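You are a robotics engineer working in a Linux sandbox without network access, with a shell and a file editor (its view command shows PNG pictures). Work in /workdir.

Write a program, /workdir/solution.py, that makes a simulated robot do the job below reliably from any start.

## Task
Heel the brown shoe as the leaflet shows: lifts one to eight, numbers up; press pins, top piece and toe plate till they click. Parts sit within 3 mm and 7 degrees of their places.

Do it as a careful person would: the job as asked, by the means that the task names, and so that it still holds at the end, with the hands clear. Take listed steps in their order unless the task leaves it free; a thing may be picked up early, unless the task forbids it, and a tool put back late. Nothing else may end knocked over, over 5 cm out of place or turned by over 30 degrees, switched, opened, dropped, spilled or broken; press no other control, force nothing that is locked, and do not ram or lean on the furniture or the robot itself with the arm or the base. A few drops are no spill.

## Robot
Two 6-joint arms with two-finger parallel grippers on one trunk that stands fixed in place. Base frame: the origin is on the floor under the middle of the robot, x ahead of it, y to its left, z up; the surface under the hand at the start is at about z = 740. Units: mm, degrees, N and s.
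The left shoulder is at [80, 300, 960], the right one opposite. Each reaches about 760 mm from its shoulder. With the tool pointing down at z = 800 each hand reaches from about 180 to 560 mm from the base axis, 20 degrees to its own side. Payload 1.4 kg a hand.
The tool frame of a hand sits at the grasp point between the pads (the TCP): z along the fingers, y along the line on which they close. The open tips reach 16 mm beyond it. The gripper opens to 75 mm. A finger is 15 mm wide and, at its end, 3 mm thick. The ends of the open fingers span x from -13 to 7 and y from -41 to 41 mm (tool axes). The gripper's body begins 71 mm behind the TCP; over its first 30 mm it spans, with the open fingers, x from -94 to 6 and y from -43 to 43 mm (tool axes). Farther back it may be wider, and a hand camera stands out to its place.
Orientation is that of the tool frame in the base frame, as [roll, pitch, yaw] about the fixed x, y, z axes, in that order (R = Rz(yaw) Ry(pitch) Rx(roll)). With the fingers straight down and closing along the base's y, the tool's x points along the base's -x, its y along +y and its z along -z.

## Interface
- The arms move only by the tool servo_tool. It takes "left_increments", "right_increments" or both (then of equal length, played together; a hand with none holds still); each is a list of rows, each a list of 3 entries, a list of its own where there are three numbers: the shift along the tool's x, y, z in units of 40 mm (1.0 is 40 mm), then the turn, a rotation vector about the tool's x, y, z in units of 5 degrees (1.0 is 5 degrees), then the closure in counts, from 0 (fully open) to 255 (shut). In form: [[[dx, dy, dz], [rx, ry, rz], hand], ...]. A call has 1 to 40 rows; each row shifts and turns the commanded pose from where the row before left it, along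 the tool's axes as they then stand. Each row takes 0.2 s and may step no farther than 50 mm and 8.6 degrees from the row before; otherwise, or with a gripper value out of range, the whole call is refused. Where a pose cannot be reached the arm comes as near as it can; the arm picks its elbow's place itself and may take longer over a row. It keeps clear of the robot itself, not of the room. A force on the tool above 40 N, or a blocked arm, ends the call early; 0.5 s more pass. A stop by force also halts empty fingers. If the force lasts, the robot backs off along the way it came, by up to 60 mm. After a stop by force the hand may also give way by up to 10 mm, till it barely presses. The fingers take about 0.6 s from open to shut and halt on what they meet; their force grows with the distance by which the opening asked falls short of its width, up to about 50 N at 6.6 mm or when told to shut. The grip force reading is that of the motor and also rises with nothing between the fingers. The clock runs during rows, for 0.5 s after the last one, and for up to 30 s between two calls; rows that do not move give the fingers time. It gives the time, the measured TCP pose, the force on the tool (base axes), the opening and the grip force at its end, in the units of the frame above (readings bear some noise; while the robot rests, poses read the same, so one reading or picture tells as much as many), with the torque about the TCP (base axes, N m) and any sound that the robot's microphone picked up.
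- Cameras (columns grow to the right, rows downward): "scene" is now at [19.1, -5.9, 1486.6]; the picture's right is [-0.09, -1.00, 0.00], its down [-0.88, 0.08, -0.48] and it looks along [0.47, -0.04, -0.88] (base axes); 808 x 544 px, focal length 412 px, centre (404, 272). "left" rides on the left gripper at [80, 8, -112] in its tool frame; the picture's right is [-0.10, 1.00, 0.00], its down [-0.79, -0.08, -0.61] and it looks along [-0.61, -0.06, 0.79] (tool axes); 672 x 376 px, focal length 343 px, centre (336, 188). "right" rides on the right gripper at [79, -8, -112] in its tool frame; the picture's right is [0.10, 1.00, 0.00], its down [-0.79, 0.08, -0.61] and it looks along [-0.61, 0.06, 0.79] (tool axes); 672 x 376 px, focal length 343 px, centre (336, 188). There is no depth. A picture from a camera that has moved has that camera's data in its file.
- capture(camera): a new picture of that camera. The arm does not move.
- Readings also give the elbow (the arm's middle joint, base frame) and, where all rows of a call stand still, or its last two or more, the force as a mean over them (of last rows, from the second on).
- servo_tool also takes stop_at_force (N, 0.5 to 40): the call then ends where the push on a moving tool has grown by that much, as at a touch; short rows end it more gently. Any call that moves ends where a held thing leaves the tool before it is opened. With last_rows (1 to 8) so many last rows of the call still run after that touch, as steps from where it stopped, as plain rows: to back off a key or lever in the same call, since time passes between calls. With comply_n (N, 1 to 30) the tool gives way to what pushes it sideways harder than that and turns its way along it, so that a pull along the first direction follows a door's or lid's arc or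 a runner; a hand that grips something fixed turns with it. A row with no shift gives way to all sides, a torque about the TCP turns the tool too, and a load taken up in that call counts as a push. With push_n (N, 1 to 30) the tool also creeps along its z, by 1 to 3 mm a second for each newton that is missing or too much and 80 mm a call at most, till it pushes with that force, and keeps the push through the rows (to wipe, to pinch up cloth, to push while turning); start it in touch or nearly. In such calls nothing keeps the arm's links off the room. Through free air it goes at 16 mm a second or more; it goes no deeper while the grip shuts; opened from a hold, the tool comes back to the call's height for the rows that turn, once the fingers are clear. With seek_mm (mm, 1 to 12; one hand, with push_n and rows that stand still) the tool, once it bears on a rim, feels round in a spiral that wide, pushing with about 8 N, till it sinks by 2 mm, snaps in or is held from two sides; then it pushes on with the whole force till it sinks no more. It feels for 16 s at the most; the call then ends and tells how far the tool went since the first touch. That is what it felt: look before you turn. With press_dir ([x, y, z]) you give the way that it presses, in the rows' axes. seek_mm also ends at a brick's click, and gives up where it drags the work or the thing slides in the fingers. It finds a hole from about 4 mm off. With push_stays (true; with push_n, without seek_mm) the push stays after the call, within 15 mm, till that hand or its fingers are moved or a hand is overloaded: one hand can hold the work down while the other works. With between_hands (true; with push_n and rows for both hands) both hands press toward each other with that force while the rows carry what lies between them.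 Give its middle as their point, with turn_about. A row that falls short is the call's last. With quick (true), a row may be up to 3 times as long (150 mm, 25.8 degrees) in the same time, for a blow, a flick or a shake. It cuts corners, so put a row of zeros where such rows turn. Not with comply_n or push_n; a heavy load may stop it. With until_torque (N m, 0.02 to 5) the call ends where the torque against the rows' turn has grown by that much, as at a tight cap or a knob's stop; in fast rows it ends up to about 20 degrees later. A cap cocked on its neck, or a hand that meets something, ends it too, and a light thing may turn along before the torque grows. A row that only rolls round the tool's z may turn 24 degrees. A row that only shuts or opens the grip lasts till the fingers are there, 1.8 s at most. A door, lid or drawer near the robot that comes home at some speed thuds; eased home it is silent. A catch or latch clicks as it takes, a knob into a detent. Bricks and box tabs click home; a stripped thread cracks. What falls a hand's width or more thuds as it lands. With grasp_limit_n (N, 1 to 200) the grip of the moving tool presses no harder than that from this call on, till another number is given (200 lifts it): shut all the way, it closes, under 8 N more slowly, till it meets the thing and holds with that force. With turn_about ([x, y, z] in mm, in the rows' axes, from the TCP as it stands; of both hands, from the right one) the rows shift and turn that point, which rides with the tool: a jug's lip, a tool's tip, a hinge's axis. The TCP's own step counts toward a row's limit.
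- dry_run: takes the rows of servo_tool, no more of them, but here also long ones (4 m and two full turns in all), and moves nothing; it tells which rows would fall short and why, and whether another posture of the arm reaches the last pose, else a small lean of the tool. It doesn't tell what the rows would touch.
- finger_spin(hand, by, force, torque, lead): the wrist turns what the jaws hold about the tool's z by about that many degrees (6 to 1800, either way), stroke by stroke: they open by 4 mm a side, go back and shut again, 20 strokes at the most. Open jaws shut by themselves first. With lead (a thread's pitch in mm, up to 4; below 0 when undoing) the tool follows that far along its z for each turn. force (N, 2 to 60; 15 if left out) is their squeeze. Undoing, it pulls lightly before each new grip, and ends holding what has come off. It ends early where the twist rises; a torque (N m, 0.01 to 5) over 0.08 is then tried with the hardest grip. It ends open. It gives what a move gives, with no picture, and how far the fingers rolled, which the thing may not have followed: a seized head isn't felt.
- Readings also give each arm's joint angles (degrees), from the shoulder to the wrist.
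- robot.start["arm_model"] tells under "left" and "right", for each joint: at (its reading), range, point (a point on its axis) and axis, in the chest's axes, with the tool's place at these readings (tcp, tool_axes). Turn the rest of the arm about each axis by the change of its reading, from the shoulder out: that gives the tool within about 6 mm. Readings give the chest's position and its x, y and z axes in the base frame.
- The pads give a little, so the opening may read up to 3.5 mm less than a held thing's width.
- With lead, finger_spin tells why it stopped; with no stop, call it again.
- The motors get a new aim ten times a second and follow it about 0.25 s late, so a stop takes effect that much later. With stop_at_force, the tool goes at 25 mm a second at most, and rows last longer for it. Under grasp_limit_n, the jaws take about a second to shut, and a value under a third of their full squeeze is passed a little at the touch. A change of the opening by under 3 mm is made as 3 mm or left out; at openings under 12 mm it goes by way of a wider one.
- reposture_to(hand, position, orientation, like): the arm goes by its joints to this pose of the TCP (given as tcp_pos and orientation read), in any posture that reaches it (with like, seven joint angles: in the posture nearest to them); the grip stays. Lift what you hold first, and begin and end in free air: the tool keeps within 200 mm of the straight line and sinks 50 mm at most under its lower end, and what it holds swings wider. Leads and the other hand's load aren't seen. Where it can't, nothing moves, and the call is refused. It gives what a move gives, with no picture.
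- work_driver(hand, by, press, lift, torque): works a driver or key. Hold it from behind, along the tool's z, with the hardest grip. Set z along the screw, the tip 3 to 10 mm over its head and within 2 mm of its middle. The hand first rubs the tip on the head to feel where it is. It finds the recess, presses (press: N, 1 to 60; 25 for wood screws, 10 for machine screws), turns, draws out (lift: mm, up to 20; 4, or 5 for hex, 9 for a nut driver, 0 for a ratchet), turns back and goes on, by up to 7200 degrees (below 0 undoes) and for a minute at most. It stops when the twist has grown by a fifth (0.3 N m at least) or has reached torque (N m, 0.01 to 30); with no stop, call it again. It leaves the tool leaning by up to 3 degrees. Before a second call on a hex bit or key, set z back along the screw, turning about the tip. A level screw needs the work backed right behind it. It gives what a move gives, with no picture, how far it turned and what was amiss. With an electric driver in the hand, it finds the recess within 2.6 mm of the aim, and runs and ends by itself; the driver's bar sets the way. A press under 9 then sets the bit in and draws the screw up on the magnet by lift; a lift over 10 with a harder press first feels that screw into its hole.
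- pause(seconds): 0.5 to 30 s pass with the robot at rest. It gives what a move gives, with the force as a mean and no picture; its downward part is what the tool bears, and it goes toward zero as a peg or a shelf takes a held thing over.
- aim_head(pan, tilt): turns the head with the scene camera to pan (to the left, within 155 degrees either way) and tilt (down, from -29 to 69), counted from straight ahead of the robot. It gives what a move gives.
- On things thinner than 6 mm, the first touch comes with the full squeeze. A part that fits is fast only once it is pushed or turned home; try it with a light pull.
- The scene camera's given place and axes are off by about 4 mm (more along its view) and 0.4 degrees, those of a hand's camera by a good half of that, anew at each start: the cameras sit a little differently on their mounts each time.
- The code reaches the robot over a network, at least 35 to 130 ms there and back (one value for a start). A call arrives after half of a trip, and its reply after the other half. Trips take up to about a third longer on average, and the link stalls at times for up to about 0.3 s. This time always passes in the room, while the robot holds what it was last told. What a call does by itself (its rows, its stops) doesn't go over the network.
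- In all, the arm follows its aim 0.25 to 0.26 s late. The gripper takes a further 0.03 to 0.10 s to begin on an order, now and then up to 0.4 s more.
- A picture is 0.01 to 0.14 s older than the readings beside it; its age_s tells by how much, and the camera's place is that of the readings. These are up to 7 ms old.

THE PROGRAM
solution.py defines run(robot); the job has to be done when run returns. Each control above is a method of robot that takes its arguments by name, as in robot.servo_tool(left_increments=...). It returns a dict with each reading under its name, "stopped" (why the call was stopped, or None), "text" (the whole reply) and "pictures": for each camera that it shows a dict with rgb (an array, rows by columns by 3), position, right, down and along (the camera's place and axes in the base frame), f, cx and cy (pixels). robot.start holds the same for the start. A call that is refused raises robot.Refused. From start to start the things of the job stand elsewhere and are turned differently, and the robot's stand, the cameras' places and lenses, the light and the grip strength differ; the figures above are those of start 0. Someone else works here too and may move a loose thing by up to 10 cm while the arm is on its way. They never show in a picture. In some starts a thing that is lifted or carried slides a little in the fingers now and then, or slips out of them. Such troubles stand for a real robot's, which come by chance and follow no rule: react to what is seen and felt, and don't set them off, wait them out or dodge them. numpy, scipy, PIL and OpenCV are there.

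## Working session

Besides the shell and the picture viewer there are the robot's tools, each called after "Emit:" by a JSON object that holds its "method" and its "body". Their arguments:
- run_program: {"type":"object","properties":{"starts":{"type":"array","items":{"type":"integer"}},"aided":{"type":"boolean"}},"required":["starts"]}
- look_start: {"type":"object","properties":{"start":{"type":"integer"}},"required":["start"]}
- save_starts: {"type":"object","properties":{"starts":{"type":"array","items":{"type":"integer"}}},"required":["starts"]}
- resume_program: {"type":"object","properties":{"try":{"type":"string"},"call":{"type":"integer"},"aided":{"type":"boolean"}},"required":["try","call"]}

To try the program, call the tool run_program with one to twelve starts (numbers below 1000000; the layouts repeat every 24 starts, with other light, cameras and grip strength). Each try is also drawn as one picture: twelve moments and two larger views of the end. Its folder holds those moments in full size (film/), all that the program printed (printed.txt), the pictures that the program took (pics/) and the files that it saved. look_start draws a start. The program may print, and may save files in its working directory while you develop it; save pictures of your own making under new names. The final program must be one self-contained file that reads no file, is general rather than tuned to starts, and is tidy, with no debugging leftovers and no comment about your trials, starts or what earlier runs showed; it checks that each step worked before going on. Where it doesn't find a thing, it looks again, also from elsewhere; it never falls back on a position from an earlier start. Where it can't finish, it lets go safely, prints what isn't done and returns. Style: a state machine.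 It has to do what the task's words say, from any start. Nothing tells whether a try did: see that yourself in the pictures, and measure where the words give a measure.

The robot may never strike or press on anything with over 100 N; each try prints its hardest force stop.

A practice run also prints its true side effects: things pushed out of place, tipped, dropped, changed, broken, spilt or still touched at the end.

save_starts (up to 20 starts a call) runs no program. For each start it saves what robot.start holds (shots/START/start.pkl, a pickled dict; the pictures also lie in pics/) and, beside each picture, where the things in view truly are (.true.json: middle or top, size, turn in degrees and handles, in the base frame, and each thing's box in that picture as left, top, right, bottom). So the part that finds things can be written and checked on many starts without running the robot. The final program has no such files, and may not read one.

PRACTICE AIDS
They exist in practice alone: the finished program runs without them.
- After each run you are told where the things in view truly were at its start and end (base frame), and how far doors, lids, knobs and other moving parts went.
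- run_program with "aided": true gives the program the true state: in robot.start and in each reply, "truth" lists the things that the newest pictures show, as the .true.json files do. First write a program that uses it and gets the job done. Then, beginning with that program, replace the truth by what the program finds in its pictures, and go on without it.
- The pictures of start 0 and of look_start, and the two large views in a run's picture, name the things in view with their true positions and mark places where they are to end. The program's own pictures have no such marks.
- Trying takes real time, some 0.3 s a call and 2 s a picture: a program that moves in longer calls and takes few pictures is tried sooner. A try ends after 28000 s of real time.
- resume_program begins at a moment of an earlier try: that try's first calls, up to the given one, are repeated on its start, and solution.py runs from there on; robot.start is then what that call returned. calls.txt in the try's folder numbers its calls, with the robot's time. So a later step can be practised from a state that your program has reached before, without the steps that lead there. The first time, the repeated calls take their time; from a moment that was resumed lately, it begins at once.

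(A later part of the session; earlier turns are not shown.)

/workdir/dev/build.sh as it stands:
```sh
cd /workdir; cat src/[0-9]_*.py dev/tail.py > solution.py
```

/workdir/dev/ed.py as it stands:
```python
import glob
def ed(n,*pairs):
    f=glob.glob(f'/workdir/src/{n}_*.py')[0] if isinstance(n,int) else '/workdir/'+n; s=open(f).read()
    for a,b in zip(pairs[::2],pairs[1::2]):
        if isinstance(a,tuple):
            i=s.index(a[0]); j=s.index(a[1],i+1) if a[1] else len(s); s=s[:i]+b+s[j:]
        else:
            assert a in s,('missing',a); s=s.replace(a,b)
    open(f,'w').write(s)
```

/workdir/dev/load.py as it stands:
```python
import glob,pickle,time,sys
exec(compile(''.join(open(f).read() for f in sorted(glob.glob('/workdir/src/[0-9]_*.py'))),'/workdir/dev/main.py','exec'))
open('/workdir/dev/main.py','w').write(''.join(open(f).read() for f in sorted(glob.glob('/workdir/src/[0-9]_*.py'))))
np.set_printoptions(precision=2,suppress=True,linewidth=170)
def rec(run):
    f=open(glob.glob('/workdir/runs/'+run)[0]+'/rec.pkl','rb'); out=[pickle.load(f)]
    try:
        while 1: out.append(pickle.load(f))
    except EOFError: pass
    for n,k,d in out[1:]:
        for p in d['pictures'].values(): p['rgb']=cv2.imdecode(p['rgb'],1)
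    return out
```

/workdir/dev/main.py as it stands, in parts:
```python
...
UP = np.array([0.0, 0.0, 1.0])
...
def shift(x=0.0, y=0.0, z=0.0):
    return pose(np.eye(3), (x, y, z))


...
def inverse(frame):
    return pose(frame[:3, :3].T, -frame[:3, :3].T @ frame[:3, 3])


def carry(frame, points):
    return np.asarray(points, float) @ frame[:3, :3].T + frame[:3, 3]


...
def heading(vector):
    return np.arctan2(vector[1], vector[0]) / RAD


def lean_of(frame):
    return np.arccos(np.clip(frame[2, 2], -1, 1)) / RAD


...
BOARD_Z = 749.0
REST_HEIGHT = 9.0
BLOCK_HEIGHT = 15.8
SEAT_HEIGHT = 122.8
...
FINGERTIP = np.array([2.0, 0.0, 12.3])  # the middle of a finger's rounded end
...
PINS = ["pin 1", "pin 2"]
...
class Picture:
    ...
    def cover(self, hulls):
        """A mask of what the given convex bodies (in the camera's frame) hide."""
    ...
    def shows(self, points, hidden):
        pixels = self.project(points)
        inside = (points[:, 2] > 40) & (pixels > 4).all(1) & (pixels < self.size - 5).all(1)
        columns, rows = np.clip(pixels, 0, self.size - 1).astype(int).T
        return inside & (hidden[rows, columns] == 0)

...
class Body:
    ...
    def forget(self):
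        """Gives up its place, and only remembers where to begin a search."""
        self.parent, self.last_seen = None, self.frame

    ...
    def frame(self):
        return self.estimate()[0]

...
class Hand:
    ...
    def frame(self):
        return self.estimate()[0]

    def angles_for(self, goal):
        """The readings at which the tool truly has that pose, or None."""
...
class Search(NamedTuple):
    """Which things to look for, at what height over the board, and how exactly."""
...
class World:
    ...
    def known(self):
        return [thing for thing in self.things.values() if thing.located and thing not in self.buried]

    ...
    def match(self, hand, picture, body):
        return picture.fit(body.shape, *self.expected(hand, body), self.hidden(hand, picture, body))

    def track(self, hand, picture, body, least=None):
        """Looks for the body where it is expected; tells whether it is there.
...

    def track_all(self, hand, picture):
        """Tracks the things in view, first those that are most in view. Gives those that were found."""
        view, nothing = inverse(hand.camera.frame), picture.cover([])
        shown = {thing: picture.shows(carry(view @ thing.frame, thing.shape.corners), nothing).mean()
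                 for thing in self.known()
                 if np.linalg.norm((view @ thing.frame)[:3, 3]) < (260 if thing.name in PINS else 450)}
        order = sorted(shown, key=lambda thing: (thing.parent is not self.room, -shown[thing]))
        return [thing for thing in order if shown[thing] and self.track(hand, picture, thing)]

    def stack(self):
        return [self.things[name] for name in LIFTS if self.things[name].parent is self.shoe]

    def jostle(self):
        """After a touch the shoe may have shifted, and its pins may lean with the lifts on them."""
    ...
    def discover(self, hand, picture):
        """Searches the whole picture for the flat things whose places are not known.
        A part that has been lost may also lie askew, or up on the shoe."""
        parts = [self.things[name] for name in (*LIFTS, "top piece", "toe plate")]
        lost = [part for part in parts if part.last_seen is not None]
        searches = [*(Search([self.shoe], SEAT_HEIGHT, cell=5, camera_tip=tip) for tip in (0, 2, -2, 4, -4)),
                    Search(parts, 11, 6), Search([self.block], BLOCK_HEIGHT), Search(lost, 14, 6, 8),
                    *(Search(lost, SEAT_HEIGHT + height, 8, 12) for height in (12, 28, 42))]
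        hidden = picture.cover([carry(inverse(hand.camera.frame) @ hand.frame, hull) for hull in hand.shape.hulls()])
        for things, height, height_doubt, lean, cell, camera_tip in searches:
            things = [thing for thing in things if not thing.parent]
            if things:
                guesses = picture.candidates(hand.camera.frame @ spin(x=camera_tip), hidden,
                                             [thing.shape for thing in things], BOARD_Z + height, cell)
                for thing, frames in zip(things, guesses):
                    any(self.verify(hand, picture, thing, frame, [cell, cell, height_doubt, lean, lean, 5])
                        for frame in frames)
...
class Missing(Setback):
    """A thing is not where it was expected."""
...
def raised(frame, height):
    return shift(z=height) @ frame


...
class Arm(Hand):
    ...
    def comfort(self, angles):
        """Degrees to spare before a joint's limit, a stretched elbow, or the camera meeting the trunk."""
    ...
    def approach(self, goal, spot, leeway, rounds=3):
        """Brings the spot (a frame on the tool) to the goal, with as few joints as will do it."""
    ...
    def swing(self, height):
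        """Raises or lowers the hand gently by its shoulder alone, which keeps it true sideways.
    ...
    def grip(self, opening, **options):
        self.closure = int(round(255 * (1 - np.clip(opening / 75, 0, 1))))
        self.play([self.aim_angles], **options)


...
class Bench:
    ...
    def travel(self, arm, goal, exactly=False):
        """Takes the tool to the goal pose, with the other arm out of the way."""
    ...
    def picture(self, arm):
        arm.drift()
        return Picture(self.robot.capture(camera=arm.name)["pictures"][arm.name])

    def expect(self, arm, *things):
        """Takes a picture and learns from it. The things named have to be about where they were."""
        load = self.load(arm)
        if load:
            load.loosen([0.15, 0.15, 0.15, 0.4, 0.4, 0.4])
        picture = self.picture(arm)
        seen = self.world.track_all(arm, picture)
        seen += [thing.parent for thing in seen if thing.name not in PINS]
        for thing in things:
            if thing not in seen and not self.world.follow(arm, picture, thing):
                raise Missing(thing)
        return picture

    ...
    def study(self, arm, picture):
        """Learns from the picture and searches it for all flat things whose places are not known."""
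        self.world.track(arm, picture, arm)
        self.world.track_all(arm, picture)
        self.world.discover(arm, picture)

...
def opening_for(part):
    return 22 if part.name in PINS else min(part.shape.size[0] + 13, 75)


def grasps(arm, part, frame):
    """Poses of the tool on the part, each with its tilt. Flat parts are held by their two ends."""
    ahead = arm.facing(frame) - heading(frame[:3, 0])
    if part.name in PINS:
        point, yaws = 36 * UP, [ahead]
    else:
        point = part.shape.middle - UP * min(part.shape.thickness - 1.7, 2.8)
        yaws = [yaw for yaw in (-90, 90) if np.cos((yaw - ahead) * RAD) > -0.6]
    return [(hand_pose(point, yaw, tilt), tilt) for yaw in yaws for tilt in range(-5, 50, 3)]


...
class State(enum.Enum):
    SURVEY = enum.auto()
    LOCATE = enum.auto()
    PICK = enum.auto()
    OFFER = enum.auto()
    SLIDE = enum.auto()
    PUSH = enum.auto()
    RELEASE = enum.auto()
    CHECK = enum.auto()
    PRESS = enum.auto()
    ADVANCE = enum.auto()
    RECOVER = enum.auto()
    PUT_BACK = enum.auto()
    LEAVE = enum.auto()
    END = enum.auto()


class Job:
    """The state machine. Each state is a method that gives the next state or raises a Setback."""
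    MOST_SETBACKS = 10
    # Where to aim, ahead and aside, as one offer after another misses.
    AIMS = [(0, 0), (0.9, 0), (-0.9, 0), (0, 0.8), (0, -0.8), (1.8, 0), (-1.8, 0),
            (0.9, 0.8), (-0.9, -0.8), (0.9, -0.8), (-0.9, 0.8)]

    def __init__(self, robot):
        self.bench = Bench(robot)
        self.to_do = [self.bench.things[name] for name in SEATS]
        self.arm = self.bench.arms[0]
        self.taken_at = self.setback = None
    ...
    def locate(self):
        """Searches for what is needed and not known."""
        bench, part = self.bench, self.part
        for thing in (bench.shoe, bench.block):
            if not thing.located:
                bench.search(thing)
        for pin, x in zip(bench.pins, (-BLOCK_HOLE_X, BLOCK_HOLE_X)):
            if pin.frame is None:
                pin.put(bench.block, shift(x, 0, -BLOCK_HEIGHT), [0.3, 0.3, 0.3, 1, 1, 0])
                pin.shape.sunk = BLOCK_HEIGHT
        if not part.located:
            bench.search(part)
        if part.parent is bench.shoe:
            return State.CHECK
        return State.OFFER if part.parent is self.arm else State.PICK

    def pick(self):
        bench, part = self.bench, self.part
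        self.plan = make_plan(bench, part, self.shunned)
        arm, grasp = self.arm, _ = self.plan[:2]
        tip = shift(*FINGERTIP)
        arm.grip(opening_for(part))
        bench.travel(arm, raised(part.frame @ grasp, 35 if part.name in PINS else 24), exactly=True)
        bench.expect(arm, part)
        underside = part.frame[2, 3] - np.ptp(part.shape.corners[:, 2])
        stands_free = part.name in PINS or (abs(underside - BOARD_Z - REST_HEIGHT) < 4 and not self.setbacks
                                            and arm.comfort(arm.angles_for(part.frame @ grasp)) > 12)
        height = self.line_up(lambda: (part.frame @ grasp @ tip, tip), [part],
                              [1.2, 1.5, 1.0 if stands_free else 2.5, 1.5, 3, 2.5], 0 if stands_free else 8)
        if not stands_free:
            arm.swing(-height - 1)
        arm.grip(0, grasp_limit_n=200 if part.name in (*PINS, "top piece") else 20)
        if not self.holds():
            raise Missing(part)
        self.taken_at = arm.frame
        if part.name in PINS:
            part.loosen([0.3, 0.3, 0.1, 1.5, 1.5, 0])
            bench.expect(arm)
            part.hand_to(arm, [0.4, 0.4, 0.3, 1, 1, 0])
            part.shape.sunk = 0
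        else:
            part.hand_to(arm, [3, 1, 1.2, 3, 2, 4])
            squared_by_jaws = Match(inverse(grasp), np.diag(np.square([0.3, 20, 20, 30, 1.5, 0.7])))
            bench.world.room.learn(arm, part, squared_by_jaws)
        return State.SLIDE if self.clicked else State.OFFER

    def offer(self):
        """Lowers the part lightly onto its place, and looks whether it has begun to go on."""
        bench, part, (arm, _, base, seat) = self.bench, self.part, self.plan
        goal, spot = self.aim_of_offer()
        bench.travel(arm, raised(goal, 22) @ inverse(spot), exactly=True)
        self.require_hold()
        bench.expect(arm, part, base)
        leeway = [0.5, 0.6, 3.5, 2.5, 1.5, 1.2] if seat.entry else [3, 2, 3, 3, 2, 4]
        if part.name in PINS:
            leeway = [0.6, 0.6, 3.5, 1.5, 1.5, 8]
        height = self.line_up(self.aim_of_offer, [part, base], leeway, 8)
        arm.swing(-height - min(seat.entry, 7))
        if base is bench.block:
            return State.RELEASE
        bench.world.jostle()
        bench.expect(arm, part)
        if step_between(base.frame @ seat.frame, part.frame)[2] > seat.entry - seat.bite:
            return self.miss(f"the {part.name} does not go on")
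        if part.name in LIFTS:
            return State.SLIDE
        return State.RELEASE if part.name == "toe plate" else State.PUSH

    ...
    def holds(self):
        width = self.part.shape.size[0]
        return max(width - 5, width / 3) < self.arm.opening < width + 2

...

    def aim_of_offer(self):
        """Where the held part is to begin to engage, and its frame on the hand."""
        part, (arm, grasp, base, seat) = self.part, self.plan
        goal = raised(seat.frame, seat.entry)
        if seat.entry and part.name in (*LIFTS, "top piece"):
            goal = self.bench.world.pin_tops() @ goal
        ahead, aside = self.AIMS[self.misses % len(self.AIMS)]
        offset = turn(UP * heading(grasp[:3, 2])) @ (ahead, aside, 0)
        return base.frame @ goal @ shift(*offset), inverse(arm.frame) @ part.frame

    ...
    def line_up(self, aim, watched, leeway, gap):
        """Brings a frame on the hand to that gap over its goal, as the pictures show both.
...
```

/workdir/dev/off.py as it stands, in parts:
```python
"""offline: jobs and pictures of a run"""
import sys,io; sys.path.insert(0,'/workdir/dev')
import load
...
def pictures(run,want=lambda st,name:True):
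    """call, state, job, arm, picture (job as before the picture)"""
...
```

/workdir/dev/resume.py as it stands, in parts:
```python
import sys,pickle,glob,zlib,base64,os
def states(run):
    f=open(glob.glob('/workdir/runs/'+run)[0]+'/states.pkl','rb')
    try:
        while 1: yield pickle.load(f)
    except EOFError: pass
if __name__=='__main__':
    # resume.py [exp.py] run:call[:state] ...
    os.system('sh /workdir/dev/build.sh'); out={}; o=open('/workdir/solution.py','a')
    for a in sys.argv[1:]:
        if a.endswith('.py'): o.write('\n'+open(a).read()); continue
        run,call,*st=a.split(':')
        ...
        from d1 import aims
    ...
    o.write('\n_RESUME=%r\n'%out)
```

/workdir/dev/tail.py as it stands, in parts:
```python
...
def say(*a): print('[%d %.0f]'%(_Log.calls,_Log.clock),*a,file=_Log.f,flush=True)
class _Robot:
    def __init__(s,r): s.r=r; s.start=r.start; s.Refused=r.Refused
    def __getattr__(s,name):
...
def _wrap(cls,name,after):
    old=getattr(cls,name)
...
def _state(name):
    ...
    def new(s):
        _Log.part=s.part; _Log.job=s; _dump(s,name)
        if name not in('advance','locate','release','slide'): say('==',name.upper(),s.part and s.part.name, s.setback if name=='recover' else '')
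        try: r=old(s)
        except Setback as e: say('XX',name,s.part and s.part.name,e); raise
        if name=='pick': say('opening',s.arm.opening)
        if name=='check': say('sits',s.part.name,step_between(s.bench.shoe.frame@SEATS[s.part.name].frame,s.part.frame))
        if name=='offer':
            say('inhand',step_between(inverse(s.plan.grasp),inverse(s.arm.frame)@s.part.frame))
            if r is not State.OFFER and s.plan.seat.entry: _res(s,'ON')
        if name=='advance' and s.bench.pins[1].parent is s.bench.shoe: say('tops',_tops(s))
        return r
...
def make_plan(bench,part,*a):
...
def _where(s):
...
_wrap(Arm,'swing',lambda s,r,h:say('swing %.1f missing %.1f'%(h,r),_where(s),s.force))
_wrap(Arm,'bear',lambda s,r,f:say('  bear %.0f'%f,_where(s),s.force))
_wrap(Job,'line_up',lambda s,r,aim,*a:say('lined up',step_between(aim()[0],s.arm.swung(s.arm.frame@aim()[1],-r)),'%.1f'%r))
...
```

```bash
cd /workdir/dev; cat > /tmp/e.py <<'EOF'
import sys; sys.path.insert(0,'/workdir/dev')
from ed import ed
ed(4,('    def track_all','    def stack'),'''    def track_all(self, hand, picture, watched=()):
        """Tracks the things in view, first those that are most in view. Gives those that were found.
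        What merely lies about, and is not watched, counts only where it shows clearly."""
        view, nothing = inverse(hand.camera.frame), picture.cover([])
        shown = {thing: picture.shows(carry(view @ thing.frame, thing.shape.corners), nothing).mean()
                 for thing in self.known()
                 if np.linalg.norm((view @ thing.frame)[:3, 3]) < (260 if thing.name in PINS else 450)}
        order = sorted(shown, key=lambda thing: (thing.parent is not self.room, -shown[thing]))
        least = {thing: (0.8, 0.5) for thing in order if thing.parent is self.room and thing not in (self.shoe, *watched)}
        return [thing for thing in order if shown[thing] and self.track(hand, picture, thing, least.get(thing))]

''','''Search([self.block], BLOCK_HEIGHT), Search(lost, 14, 6, 8),
                    *(Search(lost, SEAT_HEIGHT + height, 8, 12) for height in (12, 28, 42))]''',
'''Search([self.block], BLOCK_HEIGHT),
                    *(Search(lost, height, 7, 14) for height in (10, 20, *SEAT_HEIGHT + np.array([12, 28, 42])))]''')
ed(6,'seen = self.world.track_all(arm, picture)\n        seen +=','seen = self.world.track_all(arm, picture, things)\n        seen +=')
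ed(7,('    # Where to aim','    def __init__'),'''    # Where to aim, ahead and aside, as one offer after another misses. A held part looks a little too far off.
    AIMS = [(0.7, 0), (1.6, 0), (0, 0), (1, 0.8), (1, -0.8), (2.3, 0), (-0.8, 0),
            (0, 0.8), (0, -0.8), (1.8, 0.8), (1.8, -0.8)]

''','''        point = part.shape.middle - UP * min(part.shape.thickness - 1.7, 2.8)
''','''        point = part.shape.middle - UP * (0.4 if part.name == "toe plate" else 2.6)
''',('    def pick','        self.taken_at = arm.frame'),'''    def reach(self):
        """Brings the open fingers round the part; by touch, unless it stands free on its rest."""
        bench, part = self.bench, self.part
        self.plan = make_plan(bench, part, self.shunned)
        arm, grasp = self.arm, _ = self.plan[:2]
        arm.grip(opening_for(part))
        bench.travel(arm, raised(part.frame @ grasp, 35 if part.name in PINS else 24), exactly=True)
        bench.expect(arm, part)
        underside = carry(part.frame, part.shape.corners)[:, 2].min()
        if part.name in PINS or (abs(underside - BOARD_Z - REST_HEIGHT) < 4 and self.setbacks % 2 == 0
                                 and arm.comfort(arm.angles_for(part.frame @ grasp)) > 10):
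            self.line_up(self.aim_of_grasp, [part], [1.2, 1.5, 0.8, 1.5, 3, 2.5], 0)
        else:
            arm.swing(-self.line_up(lambda: self.aim_of_grasp(4), [part], [1.2, 1, 2.5, 1.5, 3, 2.5], 7) - 5)
        return State.GRASP

    def grasp(self):
        """Shuts the fingers on the part; a little higher each time that they meet its rest instead."""
        bench, part, (arm, grasp, _, _) = self.bench, self.part, self.plan
        for rise in np.arange(0, 3, 0.55):
            if rise:
                arm.grip(opening_for(part))
                arm.approach(*self.aim_of_grasp(rise), [1.5, 1.5, 0.25, 1.5, 3, 2.5])
            arm.grip(0, grasp_limit_n=200 if part.name in (*PINS, "top piece") else 20)
            if not 0.7 < arm.opening - part.shape.size[0] < 4:
                break
        if not self.holds():
            raise Missing(part)
''','''    PICK = enum.auto()
''','''    REACH = enum.auto()
    GRASP = enum.auto()
''','State.PICK','State.REACH','''    def aim_of_offer''','''    def aim_of_grasp(self, rise=0):
        """Where the fingertips are to take the part, and their frame on the hand."""
        tip = shift(*FINGERTIP)
        return raised(self.part.frame @ self.plan.grasp @ tip, rise), tip

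    def aim_of_offer''',
'''        height = self.line_up(self.aim_of_offer, [part, base], leeway, 8)
''','''        height = self.line_up(self.aim_of_offer, [part, base] if seat.entry else [], leeway, 8)
''','''        bench.world.jostle()
        bench.expect(arm, part)
        if step''','''        bench.world.jostle()
        with contextlib.suppress(Missing):
            bench.expect(arm, part)
        if step''')
ed('dev/tail.py',"if name=='pick'","if name=='grasp'","'release','slide')","'release','slide','grasp')","_wrap(Arm,'bear'","_wrap(Arm,'grip',lambda s,r,o,**k:k and say('grip',s.opening,_where(s)))\n_wrap(Arm,'bear'")
EOF
python /tmp/e.py; cat > i4.py <<'EOF'
from off import *
for run,name in [a.split(':') for a in sys.argv[1:]]:
  n=0; seen=False
  for c,st,job,arm,pic in pictures(run,lambda st,n:st in('locate','pick','reach') and n.startswith(name)):
    w=[(w['centre'],w['yaw'],w['tilt']) for w in job.truth if {'lift 2':'two'}.get(name,name) in w['name']]
    if not job.setbacks or not w or n>4 or (name=='toe' and not w[0][2]): continue
    n+=1; p=job.part
    if p.parent: p.forget()
    job.bench.study(arm,pic); m=p.parent and job.bench.world.match(arm,pic,p)
    print(run[-2:],c,st,*w[0],'->',p.parent and '%s %.0f lean %.0f share %.2f'%(carry(p.frame,p.shape.middle-UP*4.5).round(),heading(p.frame[:3,0]),lean_of(p.frame),m.share))
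EOF
python i4.py 024_start28:toe 024_start32:toe "024_start36:lift 2" > /tmp/a.txt & python i4.py 024_start38:toe 024_start42:toe; wait; cat /tmp/a.txt
```

```text
38 419 pick [349.0, -199.0, 758.0] -90.0 40 -> None
38 423 locate [349.0, -199.0, 758.0] -90.0 40 -> None
38 425 locate [349.0, -199.0, 758.0] -90.0 40 -> None
38 427 locate [349.0, -199.0, 758.0] -90.0 40 -> None
38 429 locate [349.0, -199.0, 758.0] -90.0 40 -> None
42 471 pick [300.0, -95.0, 760.0] -90.0 25 -> [305. -97. 758.] 89 lean 23 share 0.85
42 473 pick [300.0, -95.0, 760.0] -90.0 25 -> None
42 477 locate [300.0, -95.0, 760.0] -90.0 25 -> [303. -93. 763.] 90 lean 28 share 0.59
42 479 locate [300.0, -95.0, 760.0] -90.0 25 -> None
42 481 locate [300.0, -95.0, 760.0] -90.0 25 -> None
28 399 pick [399.0, -199.0, 758.0] -89.0 39 -> None
28 403 locate [399.0, -199.0, 758.0] -89.0 39 -> None
28 405 locate [399.0, -199.0, 758.0] -89.0 39 -> None
28 407 locate [399.0, -199.0, 758.0] -89.0 39 -> None
28 409 locate [399.0, -199.0, 758.0] -89.0 39 -> None
32 562 pick [301.0, -95.0, 760.0] -90.0 25 -> [296. -96. 759.] 88 lean 25 share 0.44
32 566 locate [301.0, -95.0, 760.0] -90.0 25 -> None
32 568 locate [301.0, -95.0, 760.0] -90.0 25 -> None
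32 570 locate [301.0, -95.0, 760.0] -90.0 25 -> None
32 572 locate [301.0, -95.0, 760.0] -90.0 25 -> [ 295. -101.  764.] 90 lean 0 share 0.83
36 133 locate [346.0, -32.0, 767.0] -89.0 0 -> [347. -26. 765.] 91 lean 2 share 0.92
36 135 locate [346.0, -32.0, 767.0] -89.0 0 -> None
36 137 locate [346.0, -32.0, 767.0] -89.0 0 -> None
36 139 locate [346.0, -32.0, 767.0] -89.0 0 -> None
36 141 locate [346.0, -32.0, 767.0] -89.0 0 -> [347. -26. 765.] 91 lean 1 share 0.94
```

```bash
cd /workdir; wc -l src/*; cat src/1_*.py src/2_*.py
```

```text
   91 src/1_geometry.py
  172 src/2_shapes.py
  224 src/3_vision.py
  352 src/4_world.py
  172 src/5_arm.py
  179 src/6_bench.py
  412 src/7_job.py
 1602 total
"""Heels the brown shoe: two pins, lifts one to eight, the top piece and the toe plate.

The hand cameras find each thing by its outline. One Kalman filter holds the places of the
things together with the errors of the arms, and every picture refines both. A state machine
(class Job) takes the parts in the leaflet's order and checks each step before the next.
Units: mm, degrees, N. Poses are 4 x 4 matrices; a step is a small shift and turn (6 numbers).
"""
import contextlib
import enum
import functools
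import itertools
from typing import NamedTuple

import cv2
import numpy as np

RAD = np.pi / 180
UP = np.array([0.0, 0.0, 1.0])


# ---------------------------------------------------------------- rigid motions

def unit(vectors):
    return vectors / (np.linalg.norm(vectors, axis=-1, keepdims=True) + 1e-12)


def turn(vector):
    return cv2.Rodrigues(np.asarray(vector, float) * RAD)[0]


def turn_of(rotation):
    return cv2.Rodrigues(np.ascontiguousarray(rotation))[0].ravel() / RAD


def squared_up(axes):
    """The rotation whose columns are nearest to the three given axes."""
    u, _, v = np.linalg.svd(np.array(axes, float).T)
    return u @ v


def pose(rotation, position=(0, 0, 0)):
    result = np.eye(4)
    result[:3, :3], result[:3, 3] = rotation, position
    return result


def shift(x=0.0, y=0.0, z=0.0):
    return pose(np.eye(3), (x, y, z))


def spin(x=0.0, y=0.0, z=0.0):
    return pose(turn((x, y, z)))


def inverse(frame):
    return pose(frame[:3, :3].T, -frame[:3, :3].T @ frame[:3, 3])


def carry(frame, points):
    return np.asarray(points, float) @ frame[:3, :3].T + frame[:3, 3]


def step(values):
    return pose(turn(values[3:]), values[:3])


def step_between(first, second):
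    change = inverse(first) @ second
    return np.r_[change[:3, 3], turn_of(change[:3, :3])]


def adjoint(frame):
    """Takes a step in the frame's own axes to the same motion about the outer origin."""
    result = np.zeros((6, 6))
    result[:3, :3] = result[3:, 3:] = frame[:3, :3]
    result[:3, 3:] = np.cross(frame[:3, 3], frame[:3, :3].T).T * RAD
    return result


def heading(vector):
    return np.arctan2(vector[1], vector[0]) / RAD


def lean_of(frame):
    return np.arccos(np.clip(frame[2, 2], -1, 1)) / RAD


def levelled(frame):
    return pose(turn(UP * heading(frame[:3, 0])), frame[:3, 3])


# ---------------------------------------------------------------- shapes of the things
# Flat things and the shoe: origin on the top face between the two holes, x toward the back of
# the heel. Pins: origin at the lower end, z along the pin.

BOARD_Z = 749.0
REST_HEIGHT = 9.0
BLOCK_HEIGHT = 15.8
SEAT_HEIGHT = 122.8
LIFT_THICKNESS, TOP_THICKNESS, PLATE_THICKNESS = 4.2, 7.5, 3.5
LIFT_PITCH, SOCKET_DEPTH, PEG_LENGTH = 4.5, 3.0, 5.5
PIN_LENGTH, PIN_RADIUS, PIN_DEPTH = 51.0, 2.5, 10.5
HOLE_X, BREAST_X, BLOCK_HOLE_X = 11.0, -23.0, 22.5
TOE = np.array([-210.1, -4.0, 36.1])
STAND = np.array([(-91, 0, -90), (125, 60, 40)])  # middle and half size of the shoe's stand

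SOLE = [
    (-124.7, 46.4, 36.1), (-133.2, 47.5, 36.1), (-143.4, 48.0, 36.1), (-156.1, 47.1, 36.1),
    (-166.4, 45.5, 36.1), (-176.4, 43.3, 36.1), (-188.7, 38.8, 36.1), (-203.5, 32.1, 36.1),
    (-211.2, 27.9, 36.1), (-225.0, 19.3, 36.1), (-229.5, 15.4, 36.1), (-233.6, 9.7, 36.1),
    (-233.6, -15.7, 36.1), (-228.4, -23.4, 36.1), (-221.1, -28.5, 36.1), (-213.1, -33.1, 36.1),
    (-198.8, -39.8, 36.1), (-190.6, -42.6, 36.1), (-177.1, -46.2, 36.1), (-167.5, -46.8, 36.1),
    (-144.1, -46.3, 36.1), (-133.3, -44.1, 36.1), (-122.5, -39.2, 36.1), (-112.9, -34.8, 34.6),
    (-98.0, -29.2, 29.3), (-84.2, -24.8, 22.3), (-75.8, -24.0, 17.6), (-65.9, -24.4, 12.2),
    (-56.9, -25.2, 7.7), (-48.7, -26.1, 4.3), (-41.7, -26.9, 2.0), (-34.5, -28.0, 0.7),
    (-25.8, -29.8, 0), (-17.3, -31.5, 0), (-9.6, -32.7, 0), (23.2, -32.6, 0), (31.4, -30.3, 0),
    (39.6, -25.8, 0), (44.4, -21.6, 0), (48.3, -15.5, 0), (51.4, -5.9, 0), (51.5, 5.4, 0),
    (50.2, 10.5, 0), (47.4, 17.7, 0), (41.8, 24.7, 0), (32.2, 30.3, 0), (22.9, 32.9, 0),
    (11.2, 34.0, 0), (2.8, 34.5, 0), (-12.9, 34.5, 0), (-29.2, 34.0, 0.1), (-37.4, 33.7, 1.0),
    (-45.7, 33.8, 3.4), (-54.1, 34.1, 6.5), (-62.4, 34.5, 10.2), (-70.5, 35.2, 14.6),
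    (-78.3, 36.1, 19.1), (-85.6, 37.6, 23.1), (-101.3, 42.0, 30.7), (-109.2, 43.8, 33.4),
    (-117.8, 45.4, 35.6)]
PLATE_HALF = [(7.1, 32.7), (-8.0, 24.45), (-17.0, 18.1), (-21.25, 11.8)]

# The numerals 1 to 8 as 12 x 16 bitmaps of 1 mm dots; each lift bears its numeral twice.
NUMERALS = [np.unpackbits(np.frombuffer(bytes.fromhex(bits), np.uint8)).reshape(16, 12) for bits in (
    "0000701f03702700700700700700700700700703fe3fe000",
    "0001f83fc79e70e00e01e03c0780f01e03c07807fe7fe7fe",
    "0001f83fc71c70e00c01c0780f801c00e20e70e3fc3fc000",
    "00003c07c07c0fc0dc19c39c31c61cffffff01c01c01c000",
    "0003fc3fc3003003003783fc30e00e00600e70e3fc1f8000",
    "0001f83fc79c7007007f8ffc79c70e70e70e71e3fc3f80e0",
    "0007fe7fe00e00c01c0180380700700e00e00e00c00c0000",
    "0003fc7fc71e70e70e39c1f83fc70e70e70e70e7fe3fc0f0")]
NUMERAL_Y = (13.1, -13.9)

# The hand, in its tool frame; a finger's y counts from its inner face.
FINGERTIP = np.array([2.0, 0.0, 12.3])  # the middle of a finger's rounded end
FINGERTIP_RADIUS = 4.0
FINGER_LINES = [((6.15, 2.31, 15.14), (6.31, 7.22, -12.88), 12),
                ((6.31, 7.22, -12.88), (6.70, 20.09, -44.59), 16),
                ((-2.37, -0.04, 16.80), (-16.80, -0.09, 1.31), 10),
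                ((-16.80, -0.09, 1.31), (-48.40, 1.85, -35.20), 12)]
FINGER_HULL = [(6, 0, 16), (6, 2.5, 15), (-2, 0, 16), (-17, 0, 1), (-78, 2, -70), (6.5, 7.2, -13),
               (7, 0, -70), (7, 20, -45), (7, 24, -56), (7, 24, -70)]


def both_fingers(points, opening):
    points = np.asarray(points, float) + (0, opening / 2, 0)
    return [points, points * (1, -1, 1)]


def along_line(start, end, count):
    start, end = np.array(start, float), np.array(end, float)
    shares = (np.arange(count)[:, None] + 0.5) / count
    return start + shares * (end - start), np.tile(unit(end - start), (count, 1))


def joined(pieces):
    return tuple(np.concatenate(column) for column in zip(*pieces))


class Slab:
    """A plate with a counterclockwise outline, round holes or rivets, and a colour or number."""
    size_doubt = 0.003

    def __init__(self, outline, thickness, marks, radius, face, spacing=2.5, depth=None, plain=False):
        self.outline = np.array([(*corner, 0)[:3] for corner in outline], float)
        self.thickness, self.face = thickness, face
        self.rim, self.rim_way = joined(
            along_line(a, b, max(1, round(np.linalg.norm(b - a) / spacing)))
            for a, b in zip(self.outline, np.roll(self.outline, -1, 0)))
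        ring = np.array([turn(UP * angle)[:, 0] for angle in range(0, 360, 30)])
        self.marks = [(mark + radius * ring, np.cross(UP, ring)) for mark in np.array(marks, float)]
        self.corners = np.vstack([self.outline, self.outline - UP * (depth or thickness)])
        self.middle = (self.outline.min(0) + self.outline.max(0)) / 2
        self.size = np.ptp(self.outline, axis=0)
        self.plain = ((self.rim - self.middle) * (0.75, 0.35, 1) + self.middle)[:None if plain else 0:7]
        self.doubt = np.r_[0.1, 0.1, 0.1, 25 / self.size[1], 25 / self.size[0], 8 / self.size.max()]

    def edges(self, eye, focal):
        """Points and directions of the edges that stand apart when seen from the eye."""
        sight = eye - self.rim
        wall = unit(np.cross(sight, self.rim_way))[:, 2] * self.thickness
        wall *= focal / np.linalg.norm(sight, axis=1)
        lower = wall > 3.5
        upper = (lower | (wall < 0.6)) & (unit(sight)[:, 2] > 0.15)
        if self.face == "black":  # only its silhouette shows
            lower, upper = wall > 0, wall <= 0
        return joined([(self.rim[upper], self.rim_way[upper]), *self.marks,
                       (self.rim[lower] - UP * self.thickness, self.rim_way[lower])])

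    def hulls(self):
        return [self.corners]


class Rod:
    """A pin with chamfered ends, whose lower part may be sunk in a hole."""
    middle = UP * PIN_LENGTH / 2
    size = np.full(2, 2 * PIN_RADIUS)
    doubt = np.array([0.15, 0.15, 0.4, 0.5, 0.5, 1000])
    size_doubt = 0.05
    sunk = 0.0

    @property
    def corners(self):
        return np.array(list(itertools.product((-2, 2), (-2, 2), (self.sunk, PIN_LENGTH))), float)

    def edges(self, eye, focal):
        side = unit(np.cross(UP, eye))
        pieces = [along_line(way * PIN_RADIUS + (self.sunk + 2) * UP, way * PIN_RADIUS + (PIN_LENGTH - 2) * UP,
                             int(0.6 * (PIN_LENGTH - self.sunk))) for way in (side, -side)]
        for end, outward in ((PIN_LENGTH, UP), (0, -UP))[:1 if self.sunk else 2]:
            sight = unit(eye - end * UP)
            ahead = unit(outward - sight * (outward @ sight))
            ways = np.array([turn(sight * angle) @ ahead for angle in range(-45, 46, 15)])
            radial = unit(ways * (1, 1, 0))
            face, shoulder = radial * (PIN_RADIUS - 1), radial * PIN_RADIUS - outward
            points = np.where(((face - shoulder) * ways).sum(1, keepdims=True) > 0, face, shoulder)
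            pieces.append((points + end * UP, np.cross(sight, ways)))
        return joined(pieces)

    def hulls(self):
        return [self.corners]


class Fingers:
    """The two fingers of a hand at its present opening."""
    middle = np.zeros(3)
    doubt = np.array([0.2, 0.2, 0.2, 0.2, 0.2, 0.2])
    size_doubt = 0.002
    opening = 0.0

    def edges(self, eye, focal):
        return joined(along_line(*line, count) for *ends, count in FINGER_LINES
                      for line in both_fingers(ends, self.opening))

    def hulls(self):
        return both_fingers(FINGER_HULL, self.opening)


def heel_outline(layer, inset):
    radius, breast = 31.0 - layer - inset, BREAST_X + inset
    centre = 18.55 - 1.6 * layer
    back = [(centre + radius * np.cos(a), radius * np.sin(a)) for a in np.linspace(-90, 90, 25) * RAD]
    return [(breast, radius), (breast, -radius), *back]


HEEL_HOLES = [(-HOLE_X, 0, 0), (HOLE_X, 0, 0)]
RIVETS = [(0, -10, 0), (0, 10, 0)]
PINS = ["pin 1", "pin 2"]
LIFTS = [f"lift {number}" for number in range(1, 9)]
SHAPES = {
    "shoe": Slab(SOLE, 4.5, [*HEEL_HOLES, *(TOE + RIVETS)], 2.9, "tan, drilled", spacing=3.5, depth=50, plain=True),
    "block": Slab([(42.5, 15), (-42.5, 15), (-42.5, -15), (42.5, -15)], BLOCK_HEIGHT,
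                  [(-BLOCK_HOLE_X, 0, 0), (BLOCK_HOLE_X, 0, 0)], 3.2, "tan, drilled"),
    **{name: Slab(heel_outline(layer, 0.2), LIFT_THICKNESS, HEEL_HOLES, 2.95, layer)
       for layer, name in enumerate(LIFTS, 1)},
    "top piece": Slab(heel_outline(9, 0.4), TOP_THICKNESS, [], 0, "black"),
    "toe plate": Slab(PLATE_HALF + [(x, -y) for x, y in PLATE_HALF[::-1]], PLATE_THICKNESS, RIVETS, 2.7, "grey"),
    **{name: Rod() for name in PINS}}
```

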